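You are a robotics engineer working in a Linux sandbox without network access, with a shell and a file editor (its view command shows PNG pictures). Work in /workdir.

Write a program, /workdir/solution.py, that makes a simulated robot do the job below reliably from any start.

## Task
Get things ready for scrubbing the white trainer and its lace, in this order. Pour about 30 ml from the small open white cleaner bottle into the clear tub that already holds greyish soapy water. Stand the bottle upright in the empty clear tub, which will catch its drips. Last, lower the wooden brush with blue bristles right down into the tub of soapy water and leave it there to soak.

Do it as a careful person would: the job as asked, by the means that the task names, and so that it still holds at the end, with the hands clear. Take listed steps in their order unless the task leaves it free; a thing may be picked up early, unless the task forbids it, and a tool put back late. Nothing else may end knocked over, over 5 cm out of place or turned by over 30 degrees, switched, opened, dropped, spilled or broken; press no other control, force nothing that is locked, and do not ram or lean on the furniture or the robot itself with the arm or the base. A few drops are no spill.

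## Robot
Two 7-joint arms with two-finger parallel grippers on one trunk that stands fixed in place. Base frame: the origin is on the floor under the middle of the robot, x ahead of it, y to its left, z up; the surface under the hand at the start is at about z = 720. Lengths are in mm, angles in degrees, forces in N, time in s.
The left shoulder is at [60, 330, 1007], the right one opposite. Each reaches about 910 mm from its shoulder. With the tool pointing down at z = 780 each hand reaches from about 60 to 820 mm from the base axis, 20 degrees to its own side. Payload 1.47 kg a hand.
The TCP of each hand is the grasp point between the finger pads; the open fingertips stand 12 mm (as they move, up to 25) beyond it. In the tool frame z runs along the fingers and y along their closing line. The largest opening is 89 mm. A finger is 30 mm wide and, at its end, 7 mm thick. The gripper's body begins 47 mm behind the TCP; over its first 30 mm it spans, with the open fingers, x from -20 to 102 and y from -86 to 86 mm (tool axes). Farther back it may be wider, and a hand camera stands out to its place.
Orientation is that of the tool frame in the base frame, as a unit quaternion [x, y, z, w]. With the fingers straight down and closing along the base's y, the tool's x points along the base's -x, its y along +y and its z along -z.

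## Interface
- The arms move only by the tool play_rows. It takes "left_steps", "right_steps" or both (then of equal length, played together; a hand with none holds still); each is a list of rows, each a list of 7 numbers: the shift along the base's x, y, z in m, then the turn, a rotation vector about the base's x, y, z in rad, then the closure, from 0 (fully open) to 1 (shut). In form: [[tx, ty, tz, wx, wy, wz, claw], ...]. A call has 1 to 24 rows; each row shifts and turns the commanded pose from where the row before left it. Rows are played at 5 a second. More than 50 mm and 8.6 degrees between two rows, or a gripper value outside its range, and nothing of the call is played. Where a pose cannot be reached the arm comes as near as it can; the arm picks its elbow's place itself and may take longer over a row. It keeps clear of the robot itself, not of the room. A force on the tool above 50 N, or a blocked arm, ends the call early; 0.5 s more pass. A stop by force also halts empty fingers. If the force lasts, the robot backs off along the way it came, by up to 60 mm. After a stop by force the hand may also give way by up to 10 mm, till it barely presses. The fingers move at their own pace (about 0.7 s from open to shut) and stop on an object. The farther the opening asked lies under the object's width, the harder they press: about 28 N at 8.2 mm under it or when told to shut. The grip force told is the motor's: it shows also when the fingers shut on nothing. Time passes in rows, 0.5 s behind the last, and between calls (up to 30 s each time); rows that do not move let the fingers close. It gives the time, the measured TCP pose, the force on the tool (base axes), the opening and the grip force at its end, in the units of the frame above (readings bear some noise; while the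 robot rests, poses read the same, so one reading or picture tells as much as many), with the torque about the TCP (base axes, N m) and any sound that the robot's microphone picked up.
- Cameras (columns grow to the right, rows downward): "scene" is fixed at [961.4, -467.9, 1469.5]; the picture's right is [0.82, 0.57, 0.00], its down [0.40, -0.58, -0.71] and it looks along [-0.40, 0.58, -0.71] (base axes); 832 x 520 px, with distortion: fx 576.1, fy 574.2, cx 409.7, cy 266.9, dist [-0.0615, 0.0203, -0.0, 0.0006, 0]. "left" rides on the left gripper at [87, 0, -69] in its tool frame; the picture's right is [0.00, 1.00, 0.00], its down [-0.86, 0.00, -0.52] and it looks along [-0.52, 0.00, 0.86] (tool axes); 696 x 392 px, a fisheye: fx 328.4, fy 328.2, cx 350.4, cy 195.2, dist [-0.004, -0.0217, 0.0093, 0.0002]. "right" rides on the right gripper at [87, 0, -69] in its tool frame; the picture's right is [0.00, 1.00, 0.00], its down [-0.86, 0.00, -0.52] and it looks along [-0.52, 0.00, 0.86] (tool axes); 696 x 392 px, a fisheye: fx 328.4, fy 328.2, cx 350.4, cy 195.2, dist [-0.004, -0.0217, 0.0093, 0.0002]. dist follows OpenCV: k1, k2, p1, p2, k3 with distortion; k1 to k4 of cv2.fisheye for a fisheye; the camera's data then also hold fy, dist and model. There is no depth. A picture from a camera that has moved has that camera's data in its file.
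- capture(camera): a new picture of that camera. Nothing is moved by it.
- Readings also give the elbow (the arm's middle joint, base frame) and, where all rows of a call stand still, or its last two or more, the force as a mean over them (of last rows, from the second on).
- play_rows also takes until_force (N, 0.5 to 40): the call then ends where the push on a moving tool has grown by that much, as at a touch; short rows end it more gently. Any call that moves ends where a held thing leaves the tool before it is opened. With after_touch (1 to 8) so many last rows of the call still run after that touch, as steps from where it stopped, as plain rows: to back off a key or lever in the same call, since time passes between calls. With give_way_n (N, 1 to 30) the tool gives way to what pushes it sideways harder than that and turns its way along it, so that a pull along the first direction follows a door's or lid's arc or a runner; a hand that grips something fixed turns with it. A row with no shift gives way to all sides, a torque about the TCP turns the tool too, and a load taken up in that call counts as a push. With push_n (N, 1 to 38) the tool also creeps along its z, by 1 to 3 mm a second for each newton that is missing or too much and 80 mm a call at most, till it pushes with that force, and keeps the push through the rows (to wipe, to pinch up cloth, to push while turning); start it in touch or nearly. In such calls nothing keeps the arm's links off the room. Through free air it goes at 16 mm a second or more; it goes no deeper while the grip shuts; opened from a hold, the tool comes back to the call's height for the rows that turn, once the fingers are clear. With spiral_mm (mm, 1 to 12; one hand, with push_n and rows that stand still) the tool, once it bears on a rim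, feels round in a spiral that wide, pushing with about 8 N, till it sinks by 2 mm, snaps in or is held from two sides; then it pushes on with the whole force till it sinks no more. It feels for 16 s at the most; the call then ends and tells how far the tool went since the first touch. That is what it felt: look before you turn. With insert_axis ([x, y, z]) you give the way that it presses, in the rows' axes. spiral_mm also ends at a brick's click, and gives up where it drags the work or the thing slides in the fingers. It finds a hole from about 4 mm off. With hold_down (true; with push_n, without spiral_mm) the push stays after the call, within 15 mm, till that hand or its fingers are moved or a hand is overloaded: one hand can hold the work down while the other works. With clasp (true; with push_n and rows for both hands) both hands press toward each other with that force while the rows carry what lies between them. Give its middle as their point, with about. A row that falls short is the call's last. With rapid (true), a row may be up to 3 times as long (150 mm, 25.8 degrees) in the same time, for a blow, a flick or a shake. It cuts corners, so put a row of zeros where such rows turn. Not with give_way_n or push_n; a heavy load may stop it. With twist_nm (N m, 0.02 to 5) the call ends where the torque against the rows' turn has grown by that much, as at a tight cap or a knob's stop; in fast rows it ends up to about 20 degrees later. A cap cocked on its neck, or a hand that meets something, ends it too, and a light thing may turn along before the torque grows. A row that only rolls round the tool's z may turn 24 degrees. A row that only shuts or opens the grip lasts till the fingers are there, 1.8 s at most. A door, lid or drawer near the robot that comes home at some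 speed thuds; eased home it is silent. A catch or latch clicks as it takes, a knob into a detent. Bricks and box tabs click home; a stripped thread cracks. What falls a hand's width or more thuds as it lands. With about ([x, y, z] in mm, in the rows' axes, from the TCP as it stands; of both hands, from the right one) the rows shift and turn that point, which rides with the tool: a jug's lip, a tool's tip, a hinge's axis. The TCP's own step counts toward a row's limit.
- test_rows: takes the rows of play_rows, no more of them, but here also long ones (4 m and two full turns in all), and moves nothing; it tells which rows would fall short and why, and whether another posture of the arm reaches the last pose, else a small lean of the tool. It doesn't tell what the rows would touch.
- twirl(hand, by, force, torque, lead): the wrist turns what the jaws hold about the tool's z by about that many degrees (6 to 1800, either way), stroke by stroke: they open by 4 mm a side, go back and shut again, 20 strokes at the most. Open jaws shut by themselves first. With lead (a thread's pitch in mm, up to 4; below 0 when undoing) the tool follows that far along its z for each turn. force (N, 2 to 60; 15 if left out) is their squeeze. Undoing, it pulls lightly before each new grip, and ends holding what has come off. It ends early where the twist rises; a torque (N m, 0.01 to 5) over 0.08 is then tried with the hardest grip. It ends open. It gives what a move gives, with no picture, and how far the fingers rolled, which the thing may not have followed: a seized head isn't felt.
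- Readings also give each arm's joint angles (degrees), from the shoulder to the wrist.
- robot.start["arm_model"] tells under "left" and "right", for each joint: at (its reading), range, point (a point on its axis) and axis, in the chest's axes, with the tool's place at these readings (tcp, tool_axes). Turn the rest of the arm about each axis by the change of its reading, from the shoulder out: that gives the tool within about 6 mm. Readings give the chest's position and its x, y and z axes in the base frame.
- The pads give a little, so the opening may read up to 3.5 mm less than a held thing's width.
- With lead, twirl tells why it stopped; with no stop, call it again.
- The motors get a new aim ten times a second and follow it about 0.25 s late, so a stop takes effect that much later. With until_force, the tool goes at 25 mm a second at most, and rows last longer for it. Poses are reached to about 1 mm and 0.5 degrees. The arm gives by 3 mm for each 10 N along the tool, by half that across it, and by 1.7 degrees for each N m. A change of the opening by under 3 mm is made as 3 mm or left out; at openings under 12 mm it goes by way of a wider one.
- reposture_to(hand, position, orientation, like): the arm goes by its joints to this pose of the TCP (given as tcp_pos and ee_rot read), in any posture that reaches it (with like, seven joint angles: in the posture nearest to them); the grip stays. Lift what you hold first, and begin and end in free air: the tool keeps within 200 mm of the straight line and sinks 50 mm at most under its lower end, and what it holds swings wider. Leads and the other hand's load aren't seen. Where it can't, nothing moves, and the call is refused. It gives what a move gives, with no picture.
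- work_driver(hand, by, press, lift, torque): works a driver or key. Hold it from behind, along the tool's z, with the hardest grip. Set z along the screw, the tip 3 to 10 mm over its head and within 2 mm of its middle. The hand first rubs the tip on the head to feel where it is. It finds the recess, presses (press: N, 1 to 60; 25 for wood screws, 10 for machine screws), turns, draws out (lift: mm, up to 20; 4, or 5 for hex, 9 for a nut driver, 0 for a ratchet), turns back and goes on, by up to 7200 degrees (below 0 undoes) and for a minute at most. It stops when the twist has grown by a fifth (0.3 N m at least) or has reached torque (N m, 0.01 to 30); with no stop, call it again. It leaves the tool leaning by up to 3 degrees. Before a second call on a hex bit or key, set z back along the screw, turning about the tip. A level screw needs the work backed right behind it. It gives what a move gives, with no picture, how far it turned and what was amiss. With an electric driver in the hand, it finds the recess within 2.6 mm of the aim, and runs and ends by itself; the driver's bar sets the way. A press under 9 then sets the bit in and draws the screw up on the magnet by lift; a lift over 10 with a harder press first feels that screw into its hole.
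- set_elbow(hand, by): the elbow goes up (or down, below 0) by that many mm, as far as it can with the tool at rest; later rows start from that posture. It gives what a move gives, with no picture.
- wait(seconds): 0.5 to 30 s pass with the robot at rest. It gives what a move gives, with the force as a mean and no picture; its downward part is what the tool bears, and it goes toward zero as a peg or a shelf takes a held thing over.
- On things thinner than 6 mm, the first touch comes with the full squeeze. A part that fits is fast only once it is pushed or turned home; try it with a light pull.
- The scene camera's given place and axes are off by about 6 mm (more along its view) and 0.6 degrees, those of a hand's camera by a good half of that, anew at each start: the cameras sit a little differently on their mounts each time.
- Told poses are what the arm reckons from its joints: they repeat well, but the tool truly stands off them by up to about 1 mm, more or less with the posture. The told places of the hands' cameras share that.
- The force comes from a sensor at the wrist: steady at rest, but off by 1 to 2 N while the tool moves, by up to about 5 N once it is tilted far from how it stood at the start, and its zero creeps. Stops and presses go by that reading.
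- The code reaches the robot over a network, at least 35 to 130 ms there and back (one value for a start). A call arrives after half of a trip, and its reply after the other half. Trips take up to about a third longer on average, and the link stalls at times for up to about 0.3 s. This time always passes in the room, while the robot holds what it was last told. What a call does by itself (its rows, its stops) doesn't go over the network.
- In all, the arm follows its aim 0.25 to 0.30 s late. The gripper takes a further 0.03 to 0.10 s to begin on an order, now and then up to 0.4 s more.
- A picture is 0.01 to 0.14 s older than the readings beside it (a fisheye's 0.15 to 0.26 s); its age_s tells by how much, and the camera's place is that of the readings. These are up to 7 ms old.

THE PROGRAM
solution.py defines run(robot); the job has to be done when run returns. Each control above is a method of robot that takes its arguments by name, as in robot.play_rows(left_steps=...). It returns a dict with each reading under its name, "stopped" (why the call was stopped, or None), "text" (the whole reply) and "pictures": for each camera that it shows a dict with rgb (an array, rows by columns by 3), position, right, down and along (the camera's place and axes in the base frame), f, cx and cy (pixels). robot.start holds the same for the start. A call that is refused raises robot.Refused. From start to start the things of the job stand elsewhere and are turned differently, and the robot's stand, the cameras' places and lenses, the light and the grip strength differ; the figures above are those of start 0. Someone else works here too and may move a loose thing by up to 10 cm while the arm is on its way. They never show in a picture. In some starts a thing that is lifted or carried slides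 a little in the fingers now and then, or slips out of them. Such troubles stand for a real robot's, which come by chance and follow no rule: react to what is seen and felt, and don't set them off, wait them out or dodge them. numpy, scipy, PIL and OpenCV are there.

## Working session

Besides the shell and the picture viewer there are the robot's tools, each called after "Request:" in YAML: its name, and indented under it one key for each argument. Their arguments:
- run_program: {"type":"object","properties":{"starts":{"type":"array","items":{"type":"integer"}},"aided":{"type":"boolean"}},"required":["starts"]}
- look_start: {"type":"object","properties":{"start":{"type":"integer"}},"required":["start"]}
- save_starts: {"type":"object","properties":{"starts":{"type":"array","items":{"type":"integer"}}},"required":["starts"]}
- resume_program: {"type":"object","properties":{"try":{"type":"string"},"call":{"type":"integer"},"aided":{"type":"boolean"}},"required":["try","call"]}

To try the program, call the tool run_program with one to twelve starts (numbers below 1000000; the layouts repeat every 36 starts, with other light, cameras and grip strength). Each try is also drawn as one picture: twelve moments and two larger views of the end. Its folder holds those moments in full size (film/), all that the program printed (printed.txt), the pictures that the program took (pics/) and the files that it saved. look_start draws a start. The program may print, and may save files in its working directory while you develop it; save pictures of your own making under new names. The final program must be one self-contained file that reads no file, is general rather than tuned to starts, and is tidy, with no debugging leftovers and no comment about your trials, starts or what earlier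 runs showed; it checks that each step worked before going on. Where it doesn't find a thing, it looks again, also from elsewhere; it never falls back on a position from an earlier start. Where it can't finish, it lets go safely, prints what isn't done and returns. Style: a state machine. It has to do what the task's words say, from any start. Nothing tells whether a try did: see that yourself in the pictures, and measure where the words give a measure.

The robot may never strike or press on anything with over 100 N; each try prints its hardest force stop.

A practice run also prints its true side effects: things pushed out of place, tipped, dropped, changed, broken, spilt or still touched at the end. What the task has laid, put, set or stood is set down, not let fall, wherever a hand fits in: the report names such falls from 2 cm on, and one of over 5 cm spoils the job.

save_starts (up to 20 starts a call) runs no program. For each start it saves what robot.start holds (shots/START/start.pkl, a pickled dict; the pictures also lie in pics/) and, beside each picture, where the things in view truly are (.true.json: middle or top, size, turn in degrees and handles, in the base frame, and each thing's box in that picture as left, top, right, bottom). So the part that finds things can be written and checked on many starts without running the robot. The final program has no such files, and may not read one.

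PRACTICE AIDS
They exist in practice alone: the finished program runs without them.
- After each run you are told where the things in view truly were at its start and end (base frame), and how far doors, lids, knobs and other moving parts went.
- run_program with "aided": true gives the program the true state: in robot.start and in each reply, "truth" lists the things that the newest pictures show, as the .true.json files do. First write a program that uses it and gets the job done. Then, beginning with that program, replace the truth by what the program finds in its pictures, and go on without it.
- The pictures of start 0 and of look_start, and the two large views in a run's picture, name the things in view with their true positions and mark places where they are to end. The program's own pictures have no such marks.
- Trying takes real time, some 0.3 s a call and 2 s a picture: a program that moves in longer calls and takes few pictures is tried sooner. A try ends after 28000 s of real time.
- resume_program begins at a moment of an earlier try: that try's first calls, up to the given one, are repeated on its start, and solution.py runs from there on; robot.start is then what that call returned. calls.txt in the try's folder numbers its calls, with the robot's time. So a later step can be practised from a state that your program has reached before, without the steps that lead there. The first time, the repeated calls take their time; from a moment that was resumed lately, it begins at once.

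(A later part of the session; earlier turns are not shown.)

```bash
cd /workdir; ls; ls dev runs; cat dev/lib.py
```

```text
dev
pics
runs
shots
solution.py
start0
view
dev:
__pycache__
bot.py
bot2.py
bp.py
lib.py
mont.py
p1.py
reach.py
tab.py

runs:
003_start0
004_start0
005_start0
006_start0
007_start12
007_start21
007_start3
008_start14
009_start0
009_start15
009_start16
import numpy as np, cv2, pickle, json
from scipy.spatial.transform import Rotation as Rot
def unit(v):
    v=np.asarray(v,float); return v/np.linalg.norm(v)
def rotv(v): return Rot.from_rotvec(v).as_matrix()
class Arm:
    def __init__(s,start,hand):
        m=start['arm_model'][hand]; ch=np.array(start['chest position']); A=np.array(start['chest axes']).T
        s.at=np.array(m['at']); s.rng=np.array(m['range'])
        s.pts=np.array(m['point'])@A.T+ch; s.ax=np.array(m['axis'])@A.T; s.ax/=np.linalg.norm(s.ax,axis=1)[:,None]
        s.tcp=A@np.array(m['tcp'])+ch; s.R=Rot.from_matrix(A@np.array(m['tool_axes']).T).as_matrix()
        s.shoulder=s.pts[1]
    def fk(s,q):
        R=np.eye(3);t=np.zeros(3);P=[];X=[]
        Rs=Rot.from_rotvec(s.ax*np.radians(q-s.at)[:,None]).as_matrix()
        for i in range(7):
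            P.append(R@s.pts[i]+t);X.append(R@s.ax[i])
            t=R@(s.pts[i]-Rs[i]@s.pts[i])+t;R=R@Rs[i]
        return R@s.tcp+t,R@s.R,np.array(P),np.array(X)
    def ik(s,p,R,q,n=80):
        q=np.array(q,float)
        for _ in range(n):
            t,Q,P,X=s.fk(q)
            e=np.r_[p-t,200*Rot.from_matrix(R@Q.T).as_rotvec()]
            if np.linalg.norm(e)<0.2: break
            J=np.vstack([np.cross(X,t-P).T,200*X.T])
            d=J.T@np.linalg.solve(J@J.T+(25+2*np.linalg.norm(e))*np.eye(6),e)
            d*=min(1,0.3/np.abs(d).max())
            q=np.clip(q+np.degrees(d),s.rng[:,0]+3,s.rng[:,1]-3)
        return q,np.linalg.norm(e)
def side(yaw,pitch):
    y,p=np.radians([yaw,pitch])
    z=np.array([np.cos(y)*np.cos(p),np.sin(y)*np.cos(p),-np.sin(p)])
    x=np.array([np.cos(y)*np.sin(p),np.sin(y)*np.sin(p),np.cos(p)])
    return np.c_[x,np.cross(z,x),z]
class Cam:
    def __init__(s,d):
        s.d=d;s.o=np.array(d['position'],float);s.R=np.array([d['right'],d['down'],d['along']],float)
        s.f=np.array([d['f'],d.get('fy',d['f'])]);s.c=np.array([d['cx'],d['cy']]);s.k=np.array(d['dist'],float);s.fish=d['model']=='fisheye';s.rgb=d.get('rgb')
    def px(s,P):
        c=(np.asarray(P,float)-s.o)@s.R.T;x,y,z=c[...,0],c[...,1],c[...,2];k=s.k
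        if s.fish:
            r=np.hypot(x,y)+1e-9;t=np.arctan2(r,z);t2=t*t
            g=t*(1+t2*(k[0]+t2*(k[1]+t2*(k[2]+t2*k[3]))))/r;u,v=x*g,y*g
        else:
            x=x/z;y=y/z;r=x*x+y*y;g=1+r*(k[0]+r*(k[1]+r*k[4]))
            u=x*g+2*k[2]*x*y+k[3]*(r+2*x*x);v=y*g+k[2]*(r+2*y*y)+2*k[3]*x*y
        return np.stack([u,v],-1)*s.f+s.c
    def ray(s,uv):
        uv=np.asarray(uv,float).reshape(-1,1,2);K=np.array([[s.f[0],0,s.c[0]],[0,s.f[1],s.c[1]],[0,0,1]])
        n=(cv2.fisheye.undistortPoints(uv,K,s.k) if s.fish else cv2.undistortPoints(uv,K,s.k)).reshape(-1,2)
        d=np.c_[n,np.ones(len(n))]@s.R;return d/np.linalg.norm(d,axis=1)[:,None]
    def hit(s,uv,z):
        d=s.ray(uv);return s.o+d*((z-s.o[2])/d[:,2])[:,None]
def load_start(s):
    st=pickle.load(open(f'/workdir/shots/{s}/start.pkl','rb'))
    T={t['name']:t for t in json.load(open(f'/workdir/shots/{s}/pics/000_scene.true.json'))['things']}
    return st,T
BOT,WET,DRY,BRU='white cleaner bottle','right plastic tub','left plastic tub','blue scrubbing brush'
class Mover:
    def __init__(s,robot):
        s.r=robot;s.last=robot.start;s.claw={'left':0.,'right':0.}
    def pose(s,h): return np.array(s.last[h+'_tcp_pos'],float),Rot.from_quat(s.last[h+'_ee_rot']).as_matrix()
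    def rows(s,h,path,**kw):
        p,R=s.pose(h);rows=[]
        for p2,R2 in path:
            rows.append([*((p2-p)/1000),*Rot.from_matrix(R2@R.T).as_rotvec(),s.claw[h]]);p,R=p2,R2
        for i in range(0,len(rows),24):
            s.last=s.r.play_rows(**{h+'_steps':[[float(x) for x in r] for r in rows[i:i+24]]},**kw)
            if s.last['stopped']: print('STOPPED',s.last['stopped']);break
        return s.last
    def go(s,h,p2,R2=None,mm=35,deg=7,**kw):
        p,R=s.pose(h);R2=R if R2 is None else R2;p2=np.array(p2,float)
        w=Rot.from_matrix(R2@R.T).as_rotvec()
        n=int(max(1,np.ceil(np.linalg.norm(p2-p)/mm),np.ceil(np.degrees(np.linalg.norm(w))/deg)))
        return s.rows(h,[(p+(p2-p)*i/n,rotv(w*i/n)@R) for i in range(1,n+1)],**kw)
    def grip(s,h,c):
        s.claw[h]=c;s.last=s.r.play_rows(**{h+'_steps':[[0,0,0,0,0,0,c]]});return s.last
    def show(s,h,tag=''):
        l=s.last;print(tag,'t',l['t'],l[h+'_tcp_pos'],'F',l[h+'_contact_force'],'T',l[h+'_ft_torque'],'w',l[h+'_grip_width'],l[h+'_grasp_force'],'q',l[h+'_joint angles'],'el',l[h+'_elbow'])
def load_pic(f):
    d=json.load(open(f[:-4]+'.json'));d['rgb']=cv2.imread(f)[...,::-1].copy();return Cam(d)
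def topview(c,cx,cy,z,hx,hy,res=1.0):
    X,Y=np.meshgrid(cx+np.arange(hx,-hx,-res),cy+np.arange(hy,-hy,-res),indexing='ij')
    uv=c.px(np.stack([X,Y,np.full_like(X,z)],-1)).astype(np.float32)
    return cv2.remap(c.rgb,uv[...,0],uv[...,1],cv2.INTER_LINEAR)
def label(im,t):
    im=np.ascontiguousarray(im);cv2.putText(im,str(t),(4,16),0,.5,(255,255,0),1);return im
def grid(ims,cols,name):
    ims=list(ims)
    while len(ims)%cols: ims.append(ims[0]*0)
    cv2.imwrite(f'/workdir/view/{name}.png',np.vstack([np.hstack(ims[i:i+cols]) for i in range(0,len(ims),cols)])[...,::-1])
def need(sh,p,R):
    z=R[:,2];f=p-247*z-sh;a=f@z;r=np.linalg.norm(f-a*z);return np.hypot(a,r-76)
def az_of(sh,p): return np.degrees(np.arctan2(p[1]-sh[1],p[0]-sh[0]))
def repost(m,arm,h,p,R,q0):
    q,e=arm.ik(np.array(p,float),R,q0)
    m.last=m.r.reposture_to(hand=h,position=[float(x) for x in p],orientation=[float(x) for x in Rot.from_matrix(R).as_quat()],like=[float(x) for x in q])
def survey(m,arms):
    for h,sg in (('left',1),('right',-1)):
        p=np.array([470,sg*170,1010.]);q0=np.array([35,-15,-15,135,-10,0,10.]) if h=='left' else np.array([35,-15,-15,135,-10,0,10.])
        repost(m,arms[h],h,p,side(-sg*10,40),q0)
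    m.last=m.r.wait(seconds=.5)
    return [m.r.capture(camera=c) for c in('left','right','scene')]
```

```bash
cd /workdir; cat dev/bot.py dev/bot2.py dev/bp.py dev/p1.py dev/tab.py dev/mont.py; cat solution.py
```

```text
import sys,glob;sys.path.insert(0,'/workdir/dev')
from lib import *
from scipy import ndimage as ni
from scipy.optimize import minimize,brentq,least_squares
PZ=[2,86,90,94,98,114];PR=[18.8,18.8,17.8,15,10.8,10.8]
ZS=np.arange(2.25,114,.5);RS=np.interp(ZS,PZ,PR)
def vol(tilt,c):
    # liquid where z*cos(tilt)+u*sin(tilt)<c, u radial upward
    t=np.radians(tilt);u=np.clip((c-ZS*np.cos(t))/max(np.sin(t),1e-6)/RS,-1,1)
    return (RS**2*(np.arccos(-u)+u*np.sqrt(1-u*u))).sum()*.5/1000
def level(tilt,V): return brentq(lambda c:vol(tilt,c)-V,-150,150)
def holds(tilt,head=0):
    t=np.radians(tilt);k=ZS>=97;return vol(tilt,(ZS[k]*np.cos(t)-RS[k]*np.sin(t)).max()+head)
def samp(g,uv): return ni.map_coordinates(g,[uv[...,1],uv[...,0]],order=1,mode='nearest')
A=np.linspace(0,2*np.pi,72,endpoint=False)
def circ(c,a,r):
    e=unit(np.cross(a,[.3,.5,.1]));f=np.cross(a,e);return c+r*(np.cos(A)[:,None]*e+np.sin(A)[:,None]*f)
def tool(c):
    # tool frame from the camera's
    M=np.array([[0,1,0],[-.8557,0,-.5174],[-.5174,0,.8557]]);R=c.R.T@M;return c.o-R@np.array([86.6,0,-68.6]),R
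def fit_mouth(c,m0,a):
    g=ni.gaussian_filter(c.rgb.astype(float).mean(2),.7)
    def sc(m): return (samp(g,c.px(circ(m,a,11.4)))-.7*samp(g,c.px(circ(m,a,10.3)))-.3*samp(g,c.px(circ(m,a,12.5)))).mean()
    e=c.R[0];f=np.cross(a,e)
    best=max(((sc(m0+i*e+j*f+k*a),i,j,k) for i in np.arange(-3,3.1,.75) for j in np.arange(-9,9.1,.75) for k in (-4,0,4)))
    m=m0+best[1]*e+best[2]*f+best[3]*a
    r=minimize(lambda x:-sc(x),m,method='Nelder-Mead',options=dict(initial_simplex=m+np.vstack([[0,0,0],np.eye(3)*.6]),xatol=.02,fatol=.01));return r.x,-r.fun
if __name__=='__main__':
    print([(t,round(holds(t),1),round(holds(t,2),1)) for t in (50,60,65,70,75,80,83,86,89,92,96,100,105)],vol(0,98))
    ax=side(0,35).T@np.array([0,0,1.]);mo=side(0,35).T@np.array([2.5,0,42.])
    fs=sorted(glob.glob('/workdir/runs/005_start0/pics/*_right.png'));f6=sorted(glob.glob('/workdir/runs/006_start0/pics/*_right.png'))
    for f in ['/workdir/runs/003_start0/pics/009_right.png','/workdir/runs/003_start0/pics/016_right.png','/workdir/runs/003_start0/pics/027_right.png']+fs+f6[:7]+f6[-1:]:
        c=load_pic(f);p,R=tool(c);m,s=fit_mouth(c,p+R@mo,R@ax)
        print(f[-30:],'tilt %.1f'%np.degrees(np.arccos((R@ax)[2])),(side(0,35)@R.T@(m-p)).round(1),round(s,1))
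from bot import *
ax=side(0,35).T@np.array([0,0,1.]);mo=side(0,35).T@np.array([2.5,3.,41.])
fs=sorted(glob.glob('/workdir/runs/005_start0/pics/*_right.png'));f6=sorted(glob.glob('/workdir/runs/006_start0/pics/*_right.png'))
def fit_bottom(c,m,a):
    g=ni.gaussian_filter(c.rgb.astype(float).mean(2),.7)
    def sc(x):
        b=m-112*unit(a+x[0]*c.R[0]+x[1]*np.cross(a,c.R[0]));aa=unit(m-b)
        P=circ(b,aa,x[2]);d=unit(1);ok=np.linalg.norm(c.px(P)-c.px(m),axis=1)<41
        ok&=P[:,2]>b[2]-8
        return ((samp(g,c.px(circ(b,aa,x[2]+.8)))-samp(g,c.px(circ(b,aa,x[2]-.8))))*ok).sum(),aa
    best=max(((sc([i,j,r])[0],i,j,r) for i in np.arange(-.04,.041,.01) for j in np.arange(-.12,.121,.01) for r in (17,18,19)))
    r=minimize(lambda x:-sc(x)[0],best[1:],method='Nelder-Mead',options=dict(initial_simplex=np.array(best[1:])+np.vstack([[0,0,0],np.diag([.005,.005,.4])])))
    return sc(r.x)[1],r.x
def draw(f,loc,Vs):
    c=load_pic(f);p,R=tool(c);m,s=fit_mouth(c,p+R@mo,R@ax);a=R@loc
    tilt=np.degrees(np.arccos(a[2]));K=5;x0,y0=275,228
    im=cv2.resize(c.rgb[y0:y0+120,x0:x0+120],None,fx=K,fy=K,interpolation=cv2.INTER_CUBIC);im=(255*(im/255)**.7).astype(np.uint8)
    def pl(P,col):
        for u in c.px(P): cv2.circle(im,(int((u[0]-x0+.5)*K),int((u[1]-y0+.5)*K)),1,col,-1)
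    b=m-114*a;pl(circ(b+2*a,a,18.8),(255,255,0));pl(circ(m-16*a,a,10.8),(255,255,0))
    up=unit(np.array([0,0,1.])-a[2]*a);w=np.cross(a,up);t=np.radians(tilt)
    for V,col in zip(Vs,[(255,0,0),(0,255,0),(0,0,255)]):
        cc=level(tilt,V);u=(cc-ZS*np.cos(t))/np.sin(t);k=np.abs(u)<RS
        for sg in(1,-1): pl((b+ZS[:,None]*a+u[:,None]*up+sg*np.sqrt(np.abs(RS**2-u*u))[:,None]*w)[k][::3],col)
        if k[0]: pl(b+2*a+u[0]*up+np.linspace(-1,1,20)[:,None]*np.sqrt(RS[0]**2-u[0]**2)*w,col)
    return label(im,f'{f[-13:-4]} {tilt:.1f} {Vs}')
def loc(f):
    c=load_pic(f);p,R=tool(c);m,s=fit_mouth(c,p+R@mo,R@ax);a,x=fit_bottom(c,m,R@ax);print(f[-13:],x.round(3));return R.T@a
for f in fs[9:17]+f6[4:7]: loc(f)
l5=loc(fs[13]);l6=loc(f6[6])
grid([draw(f6[3],l6,[30,40,50]),draw(f6[6],l6,[5,10,20]),draw(f6[-1],l6,[10,20,30]),draw(fs[8],l5,[30,40,50]),draw(fs[11],l5,[10,20,30]),draw(fs[15],l5,[5,10,20])],3,'a')
from lib import *
import itertools
def plan(sh,c,yaw):
    az=az_of(sh,c);rel=(yaw-az+90)%180-90;sg=1 if rel>0 else -1;best=None
    for d,rho,tau,off in itertools.product(range(0,36,5),range(0,25,3),range(0,52,3),(0,10,20)):
        cost=(d/30)**2+(rho/12)**2+(tau/60)**2+(off/40)**2
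        if best and cost>=best[0]: continue
        psi=az+rel-sg*d;f=side(psi,0)[:,2]
        R=rotv(-sg*np.radians(rho)*f)@side(psi,90-tau)
        low=min((R@[x,y,z])[2] for x in(-15,15) for y,z in((-51,12),(51,12),(-40,20),(40,20),(-29,24),(29,24)))
        ctr=np.r_[c[:2],0]-off*side(az+rel,0)[:,2]
        p=ctr-np.r_[R[:2,2],0]*16;p[2]=724-low
        if need(sh,p,R)<643: best=(cost,d,rho,tau,off,p,R,rel)
    return best
if __name__=='__main__':
    for s in range(36):
        st,T=load_start(s);sh=Arm(st,'left' if s!=32 else 'right').shoulder;b=plan(sh,np.array(T[BRU]['centre']),T[BRU]['yaw'])
        print(s,round(b[-1]),b[1:5],end=' | ')
from bot import *
fs=sorted(glob.glob('/workdir/runs/005_start0/pics/*_right.png'));f6=sorted(glob.glob('/workdir/runs/006_start0/pics/*_right.png'))
A=[];B=[]
for f in fs[9:14]+fs[15:18]+[f6[i] for i in (4,5,6,-1)]:
    c=load_pic(f);t=topview(c,590,67,735,60,60,0.5)
    x=ni.gaussian_filter(t.astype(float),(1.5,1.5,0))+1;g=np.log(x[...,1]/x[...,0]);g-=np.median(g[t.sum(2)>30])
    mk=(g>0.025)&(t.sum(2)>30);l,n=ni.label(mk);a=np.bincount(l.ravel())[1:].max()*.25 if n else 0
    print(f[-30:],a,round(2*np.sqrt(a/np.pi),1))
    A.append(label(t,f[-13:-4]));B.append(np.dstack([np.clip(128+g*1500,0,255).astype(np.uint8)]*3))
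grid(A[:6]+B[:6]+A[6:]+B[6:],6,'a')
import json,pickle,sys
import numpy as np
for s in range(36):
    T={}
    for c in ['scene','left','right']:
        for t in json.load(open(f'shots/{s}/pics/000_{c}.true.json'))['things']:
            T.setdefault(t['name'],t)
    st=pickle.load(open(f'shots/{s}/start.pkl','rb'))
    o=f'{s:2d} '
    for n in ['white cleaner bottle','right plastic tub','left plastic tub','blue scrubbing brush']:
        t=T.get(n)
        o+= (f"| {t['centre'][0]:4.0f} {t['centre'][1]:4.0f} y{t['yaw']:4.0f} z{t['foot_top_z'][0]:.0f} {[int(x) for x in t['size']]} " if t else '| none ')
    print(o, st['pictures']['scene']['position'])
import sys,cv2,numpy as np,os
out,cols,scale=sys.argv[1],int(sys.argv[2]),float(sys.argv[3])
ims=[]
for f in sys.argv[4:]:
    im=cv2.imread(f)
    if ims: 
        im=cv2.resize(im,(ims[0].shape[1],ims[0].shape[0]),interpolation=cv2.INTER_AREA if im.shape[1]>ims[0].shape[1] else cv2.INTER_CUBIC)
    else: im=cv2.resize(im,None,fx=scale,fy=scale,interpolation=cv2.INTER_AREA if scale<1 else cv2.INTER_CUBIC)
    p=f.split('/');cv2.putText(im,(p[-3] if len(p)>2 else '')+' '+p[-1][:-4],(5,15),0,0.45,(0,255,255),1);ims.append(im)
while len(ims)%cols: ims.append(ims[0]*0)
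cv2.imwrite('/workdir/view/'+out+'.png',np.vstack([np.hstack(ims[i:i+cols]) for i in range(0,len(ims),cols)]))
import sys;sys.path.insert(0,'/workdir/dev')
from lib import *
from bp import plan
Q0=np.array([15,45,0,100,0,-10,20.])
def run(robot):
    T={t['name']:t for t in robot.start['truth']}
    m=Mover(robot);h='left';arm=Arm(robot.start,h)
    m.go('right',[380,-380,1050])
    c=np.array(T[BRU]['centre']);b=plan(arm.shoulder,c,T[BRU]['yaw']);p,R=b[5:7];print(b[1:5],T[BRU]['yaw'])
    u=unit(np.r_[(c-arm.shoulder)[:2],0])
    def tr(tag):
        t={t['name']:t for t in robot.capture(camera=h)['truth']}[BRU];print(tag,m.last[h+'_grip_width'],t['centre'],t['yaw'],t['tilt'],(m.pose(h)[0]-p).round(1),m.last[h+'_contact_force'])
    repost(m,arm,h,p+[0,0,140]-50*u,R,Q0)
    m.go(h,p+[0,0,50],R);m.go(h,p,R,mm=4,until_force=4);tr('at')
    m.grip(h,1.);tr('shut');robot.capture(camera='scene')
    m.go(h,p+[0,0,40],R,mm=15);tr('up')
    Z=rotv([0,0,np.radians(-np.sign(b[-1])*20)])
    m.go(h,p+[0,0,40]-100*u,Z@R,mm=20);m.go(h,p+[0,0,-4]-100*u,Z@R,mm=4,until_force=2);tr('down')
    m.grip(h,0.2);tr('open');m.go(h,p+[0,0,100]-100*u,Z@R,mm=20);tr('end')
```

```bash
cd /workdir; python dev/tab.py; python - <<'E'
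import json
for t in json.load(open('shots/0/pics/000_scene.true.json'))['things']: print(t)
E
```

```text
 0 |  848  -51 y -92 z720 [40, 40, 114] |  590   67 y -96 z720 [112, 162, 62] |  665 -136 y  82 z720 [112, 162, 62] |  863  192 y  77 z720 [104, 44, 34]  [ 961.4 -467.9 1469.5]
 1 |  769   53 y-140 z720 [40, 40, 114] |  615    2 y -94 z720 [112, 162, 62] |  700 -160 y -90 z720 [112, 162, 62] |  872  136 y -37 z720 [104, 44, 34]  [ 949.  -376.5 1582.1]
 2 |  889   25 y 115 z720 [40, 40, 114] |  580   10 y   0 z720 [112, 162, 62] |  629 -173 y -81 z720 [112, 162, 62] |  762  166 y 107 z720 [104, 44, 34]  [ 658.3 -521.8 1553.3]
 3 |  735  -82 y -34 z720 [40, 40, 114] |  630  -40 y   0 z720 [112, 162, 62] |  796 -204 y -88 z720 [112, 162, 62] |  843   97 y-164 z720 [104, 44, 34]  [ 846.2  534.4 1460. ]
 4 |  810  221 y 153 z720 [40, 40, 114] |  580   60 y   0 z720 [112, 162, 62] |  650 -110 y -90 z720 [112, 162, 62] |  725  166 y  64 z720 [104, 44, 34]  [ 362.7 -451.3 1490.1]
 5 |  760 -147 y-129 z720 [40, 40, 114] |  568   -6 y-111 z720 [112, 162, 62] |  600 -185 y  97 z720 [112, 162, 62] |  809  141 y -47 z720 [104, 44, 34]  [ 894.   316.4 1577.4]
 6 |  716  108 y -63 z720 [40, 40, 114] |  625    5 y -94 z720 [112, 162, 62] |  650 -160 y -90 z720 [112, 162, 62] |  808  148 y -81 z720 [104, 44, 34]  [ 984.7 -440.  1441.8]
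 7 |  862  237 y  -7 z720 [40, 40, 114] |  598   48 y-115 z720 [112, 162, 62] |  650 -110 y -90 z720 [112, 162, 62] |  794  172 y-178 z720 [104, 44, 34]  [1042.4 -269.7 1624.9]
 8 |  862 -108 y -10 z720 [40, 40, 114] |  602   47 y-115 z720 [112, 162, 62] |  700 -110 y -90 z720 [112, 162, 62] |  812  194 y  55 z720 [104, 44, 34]  [ 988.3 -408.  1451. ]
 9 |  914  247 y-131 z720 [40, 40, 114] |  529    5 y  87 z720 [112, 162, 62] |  598 -172 y -70 z720 [112, 162, 62] |  787  160 y-172 z720 [104, 44, 34]  [ 693.6  729.5 1378.3]
10 |  709    5 y  65 z720 [40, 40, 114] |  526   71 y -89 z720 [112, 162, 62] |  696 -123 y-113 z720 [112, 162, 62] |  795  208 y   5 z720 [104, 44, 34]  [ 950.6 -598.  1321.9]
11 |  889   84 y  -9 z720 [40, 40, 114] |  607   13 y -87 z720 [112, 162, 62] |  650 -160 y -90 z720 [112, 162, 62] |  742  131 y  75 z720 [104, 44, 34]  [ 995.8 -379.4 1594.7]
12 |  904   66 y  -5 z720 [40, 40, 114] |  613  -12 y -76 z720 [112, 162, 62] |  659 -190 y-104 z720 [112, 162, 62] |  808  166 y 113 z720 [104, 44, 34]  [ 762.4 -453.1 1562.4]
13 |  850  -29 y 179 z720 [40, 40, 114] |  580   10 y   0 z720 [112, 162, 62] |  618 -171 y -88 z720 [112, 162, 62] |  832  134 y-150 z720 [104, 44, 34]  [ 990.9 -892.8 1578.5]
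14 |  870  183 y-116 z720 [40, 40, 114] |  580   60 y   0 z720 [112, 162, 62] |  650 -110 y -90 z720 [112, 162, 62] |  747  144 y  81 z720 [104, 44, 34]  [ 367.6  613.9 1377.1]
15 |  924  141 y -74 z720 [40, 40, 114] |  625  114 y  77 z720 [112, 162, 62] |  650  -60 y -90 z720 [112, 162, 62] |  824  250 y -89 z720 [104, 44, 34]  [ 879.8 -501.5 1420. ]
16 |  759  -49 y  45 z720 [40, 40, 114] |  594   15 y  95 z720 [112, 162, 62] |  700 -160 y -90 z720 [112, 162, 62] |  866  137 y 106 z720 [104, 44, 34]  [ 976.5 -523.7 1419.9]
17 |  776 -107 y 130 z720 [40, 40, 114] |  580   10 y   0 z720 [112, 162, 62] |  650 -160 y -90 z720 [112, 162, 62] |  699  166 y -97 z720 [104, 44, 34]  [ 956.7 -366.3 1469.9]
18 |  917  123 y 135 z720 [40, 40, 114] |  580   10 y   0 z720 [112, 162, 62] |  630 -178 y -80 z720 [112, 162, 62] |  744  107 y-158 z720 [104, 44, 34]  [ 486.5  892.1 1586.9]
19 |  903   88 y  53 z720 [40, 40, 114] |  580   10 y   0 z720 [112, 162, 62] |  650 -160 y -90 z720 [112, 162, 62] |  787  185 y -40 z720 [104, 44, 34]  [ 846.   623.3 1382.6]
20 |  805 -235 y -66 z720 [40, 40, 114] |  582  -54 y  75 z720 [112, 162, 62] |  650 -210 y -90 z720 [112, 162, 62] |  772   51 y  -8 z720 [104, 44, 34]  [ 579.  -634.4 1462.9]
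21 |  758   -9 y -81 z720 [40, 40, 114] |  617    0 y   1 z720 [112, 162, 62] |  650 -160 y -90 z720 [112, 162, 62] |  771   91 y-170 z720 [104, 44, 34]  [ 722.6 -459.1 1537.4]
22 |  807  -87 y-172 z720 [40, 40, 114] |  630   10 y   0 z720 [112, 162, 62] |  662 -169 y  87 z720 [112, 162, 62] |  839  153 y 111 z720 [104, 44, 34]  [1062.5 -318.9 1499.2]
23 |  858   24 y   4 z720 [40, 40, 114] |  580   10 y   0 z720 [112, 162, 62] |  678 -167 y -81 z720 [112, 162, 62] |  804  205 y-159 z720 [104, 44, 34]  [1005.  -497.2 1406.4]
24 |  820   -9 y 110 z720 [40, 40, 114] |  580   60 y   0 z720 [112, 162, 62] |  650 -110 y -90 z720 [112, 162, 62] |  761  128 y 120 z720 [104, 44, 34]  [ 614.8 -638.9 1302.4]
25 |  907  178 y  87 z720 [40, 40, 114] |  580   10 y   0 z720 [112, 162, 62] |  706 -175 y  -6 z720 [112, 162, 62] |  810  153 y  86 z720 [104, 44, 34]  [ 755.  -582.9 1581.2]
26 |  856  130 y -16 z720 [40, 40, 114] |  630  -40 y   0 z720 [112, 162, 62] |  687 -228 y 109 z720 [112, 162, 62] |  775   97 y  98 z720 [104, 44, 34]  [ 975.4 -635.  1438.5]
27 |  819   44 y-128 z720 [40, 40, 114] |  593  -32 y  90 z720 [112, 162, 62] |  656 -175 y -83 z720 [112, 162, 62] |  789  149 y  76 z720 [104, 44, 34]  [ 909.1  541.1 1366.1]
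28 |  723   16 y  72 z720 [40, 40, 114] |  580   10 y   0 z720 [112, 162, 62] |  627 -152 y  97 z720 [112, 162, 62] |  823  188 y 133 z720 [104, 44, 34]  [1002.4 -505.5 1384.8]
29 |  755  -22 y 171 z720 [40, 40, 114] |  605  -68 y -99 z720 [112, 162, 62] |  650 -210 y -90 z720 [112, 162, 62] |  803  126 y 135 z720 [104, 44, 34]  [ 629.6 -599.6 1486.5]
30 |  750   -2 y -56 z720 [40, 40, 114] |  570   35 y -69 z720 [112, 162, 62] |  606 -140 y  89 z720 [112, 162, 62] |  776  190 y-124 z720 [104, 44, 34]  [ 958.1 -484.4 1370.8]
31 |  764 -158 y  12 z720 [40, 40, 114] |  580   10 y   0 z720 [112, 162, 62] |  602 -171 y   4 z720 [112, 162, 62] |  800  190 y  41 z720 [104, 44, 34]  [ 619.  -694.2 1332.7]
32 |  927 -175 y  63 z720 [40, 40, 114] |  526 -233 y -89 z720 [112, 162, 62] |  612 -367 y  86 z720 [112, 162, 62] |  733  -65 y -18 z720 [104, 44, 34]  [ 837.  -858.3 1372.3]
33 |  878   72 y 165 z720 [40, 40, 114] |  630   10 y   0 z720 [112, 162, 62] |  723 -178 y -76 z720 [112, 162, 62] |  770  137 y-150 z720 [104, 44, 34]  [ 938.2 -440.  1522.4]
34 |  866   97 y 154 z720 [40, 40, 114] |  599    3 y-112 z720 [112, 162, 62] |  650 -160 y -90 z720 [112, 162, 62] |  747  137 y  82 z720 [104, 44, 34]  [ 854.4  509.2 1478. ]
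35 |  821  -58 y 150 z720 [40, 40, 114] |  642  -10 y -70 z720 [112, 162, 62] |  700 -160 y -90 z720 [112, 162, 62] |  864  190 y  81 z720 [104, 44, 34]  [ 721.5  667.2 1392. ]
{'name': 'white cleaner bottle', 'centre': [848.0, -51.0, 777.0], 'size': [40.0, 40.0, 114.0], 'yaw': -92.0, 'tilt': 0, 'foot_top_z': [720.0, 834.0], 'box': [492, 390, 530, 454]}
{'name': 'right plastic tub', 'centre': [590.0, 67.0, 751.0], 'size': [112.0, 162.0, 62.0], 'yaw': -96.0, 'tilt': 0, 'foot_top_z': [720.0, 782.0], 'box': [350, 252, 462, 349]}
{'name': 'left plastic tub', 'centre': [665.0, -136.0, 751.0], 'size': [112.0, 162.0, 62.0], 'yaw': 82.0, 'tilt': 0, 'foot_top_z': [720.0, 782.0], 'box': [303, 346, 434, 470]}
{'name': 'blue scrubbing brush', 'centre': [863.0, 192.0, 737.0], 'size': [104.0, 44.0, 34.0], 'yaw': 77.0, 'tilt': 0, 'foot_top_z': [720.0, 754.0], 'box': [554, 303, 613, 361]}
{'name': 'purple toothbrush', 'centre': [624.0, 211.0, 728.0], 'size': [184.0, 12.0, 16.0], 'yaw': 40.0, 'tilt': 0, 'foot_top_z': [720.0, 735.0], 'box': [416, 263, 514, 278]}
{'name': 'black suede brush', 'centre': [680.0, 309.0, 730.0], 'size': [162.0, 30.0, 21.0], 'yaw': -20.0, 'tilt': 0, 'foot_top_z': [720.0, 741.0], 'box': [488, 230, 551, 281]}
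{'name': 'white shoelace', 'centre': [605.0, 479.0, 735.0], 'corners': [[707.0, 482.0, 785.0], [606.0, 604.0, 721.0], [504.0, 456.0, 721.0], [593.0, 352.0, 721.0]], 'top_z': 788.0, 'box': [474, 168, 572, 229]}
```

View /workdir/start0/pics/000_scene.png

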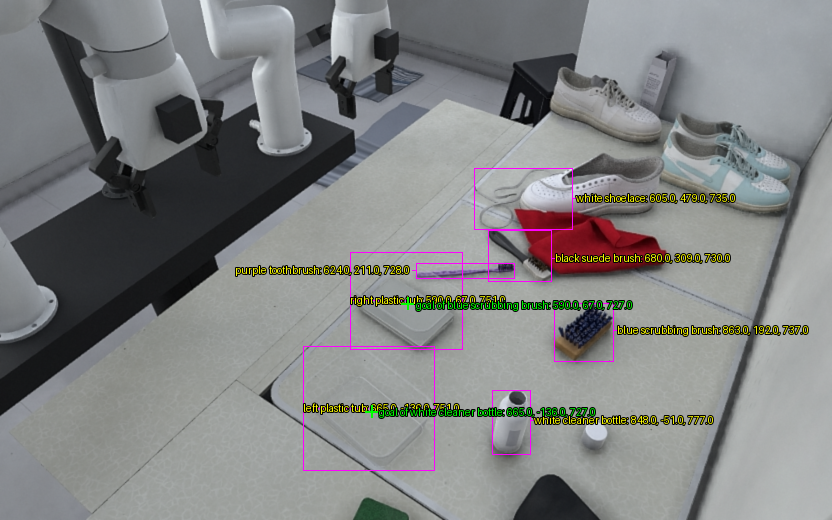

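```bash
cd /workdir; ls runs/007_start3 runs/007_start3/pics | head -70 | tr '\n' ' '; ls runs/008_start14/pics | tr '\n' ' '; head -12 runs/007_start3/calls.txt | cut -c1-200; cat runs/008_start14/pics/*_left.json | head -c 900
```

```text
runs/007_start3: calls.txt film film.png pics printed.txt solution.py  runs/007_start3/pics: 000_left.json 000_left.png 000_right.json 000_right.png 000_scene.json 000_scene.png 005_left.json 005_left.png 006_right.json 006_right.png 007_scene.json 007_scene.png 010_right.json 010_right.png 013_right.json 013_right.png 015_right.json 015_right.png 017_right.json 017_right.png 095_right.json 095_right.png 098_right.json 098_right.png 102_right.json 102_right.png 106_right.json 106_right.png 109_right.json 109_right.png 113_right.json 113_right.png 116_right.json 116_right.png 120_right.json 120_right.png 123_right.json 123_right.png 127_right.json 127_right.png 130_right.json 130_right.png 134_right.json 134_right.png 137_right.json 137_right.png 141_right.json 141_right.png 143_right.json 143_right.png 144_scene.json 144_scene.png 219_right.json 219_right.png 223_right.json 223_right.png 228_right.json 228_right.png 230_right.json 230_right.png 000_left.json 000_left.png 000_right.json 000_right.png 000_scene.json 000_scene.png 017_left.json 017_left.png 019_left.json 019_left.png 039_left.json 039_left.png 044_left.json 044_left.png 046_left.json 046_left.png 049_left.json 049_left.png 050_scene.json 050_scene.png 053_left.json 053_left.png 1 4.5 s reposture_to
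2 8.7 s reposture_to
3 9.8 s wait
4 9.9 s capture
5 10.0 s capture
6 10.1 s capture
7 12.2 s play_rows
8 14.5 s play_rows
9 14.6 s capture
10 15.9 s play_rows
11 15.9 s capture
12 17.4 s play_rows
{"position": [324.3, 213.4, 1160.0], "right": [0.001, 1.0, -0.0024], "down": [0.8563, 0.0004, 0.5164], "along": [0.5164, -0.0026, -0.8563], "f": 328.4, "cx": 350.4, "cy": 195.2, "fy": 328.2, "dist": [-0.004, -0.0217, 0.0093, 0.0002], "model": "fisheye", "age_s": 0.161}{"position": [700.5, 230.5, 968.3], "right": [0.9879, -0.155, 0.0007], "down": [-0.1325, -0.8421, 0.5228], "along": [-0.0805, -0.5165, -0.8525], "f": 328.4, "cx": 350.4, "cy": 195.2, "fy": 328.2, "dist": [-0.004, -0.0217, 0.0093, 0.0002], "model": "fisheye", "age_s": 0.161}{"position": [761.1, 229.8, 868.6], "right": [0.9876, -0.1569, -0.0004], "down": [-0.1342, -0.8456, 0.5166], "along": [-0.0814, -0.5102, -0.8562], "f": 328.4, "cx": 350.4, "cy": 195.2, "fy": 328.2, "dist": [-0.004, -0.0217, 0.0093, 0.0002], "model": "fisheye", "age_s": 0.171}{"position": [761.3, 231.3, 819.2], "right": [0.9875, -0.1574, 0.0024], "down": [
```

```bash
cd /workdir; P=runs/007_start3/pics; python dev/mont.py a 2 1 $P/005_left.png $P/006_right.png $P/010_right.png $P/095_right.png $P/143_right.png $P/219_right.png
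```

```text
(no output)
```

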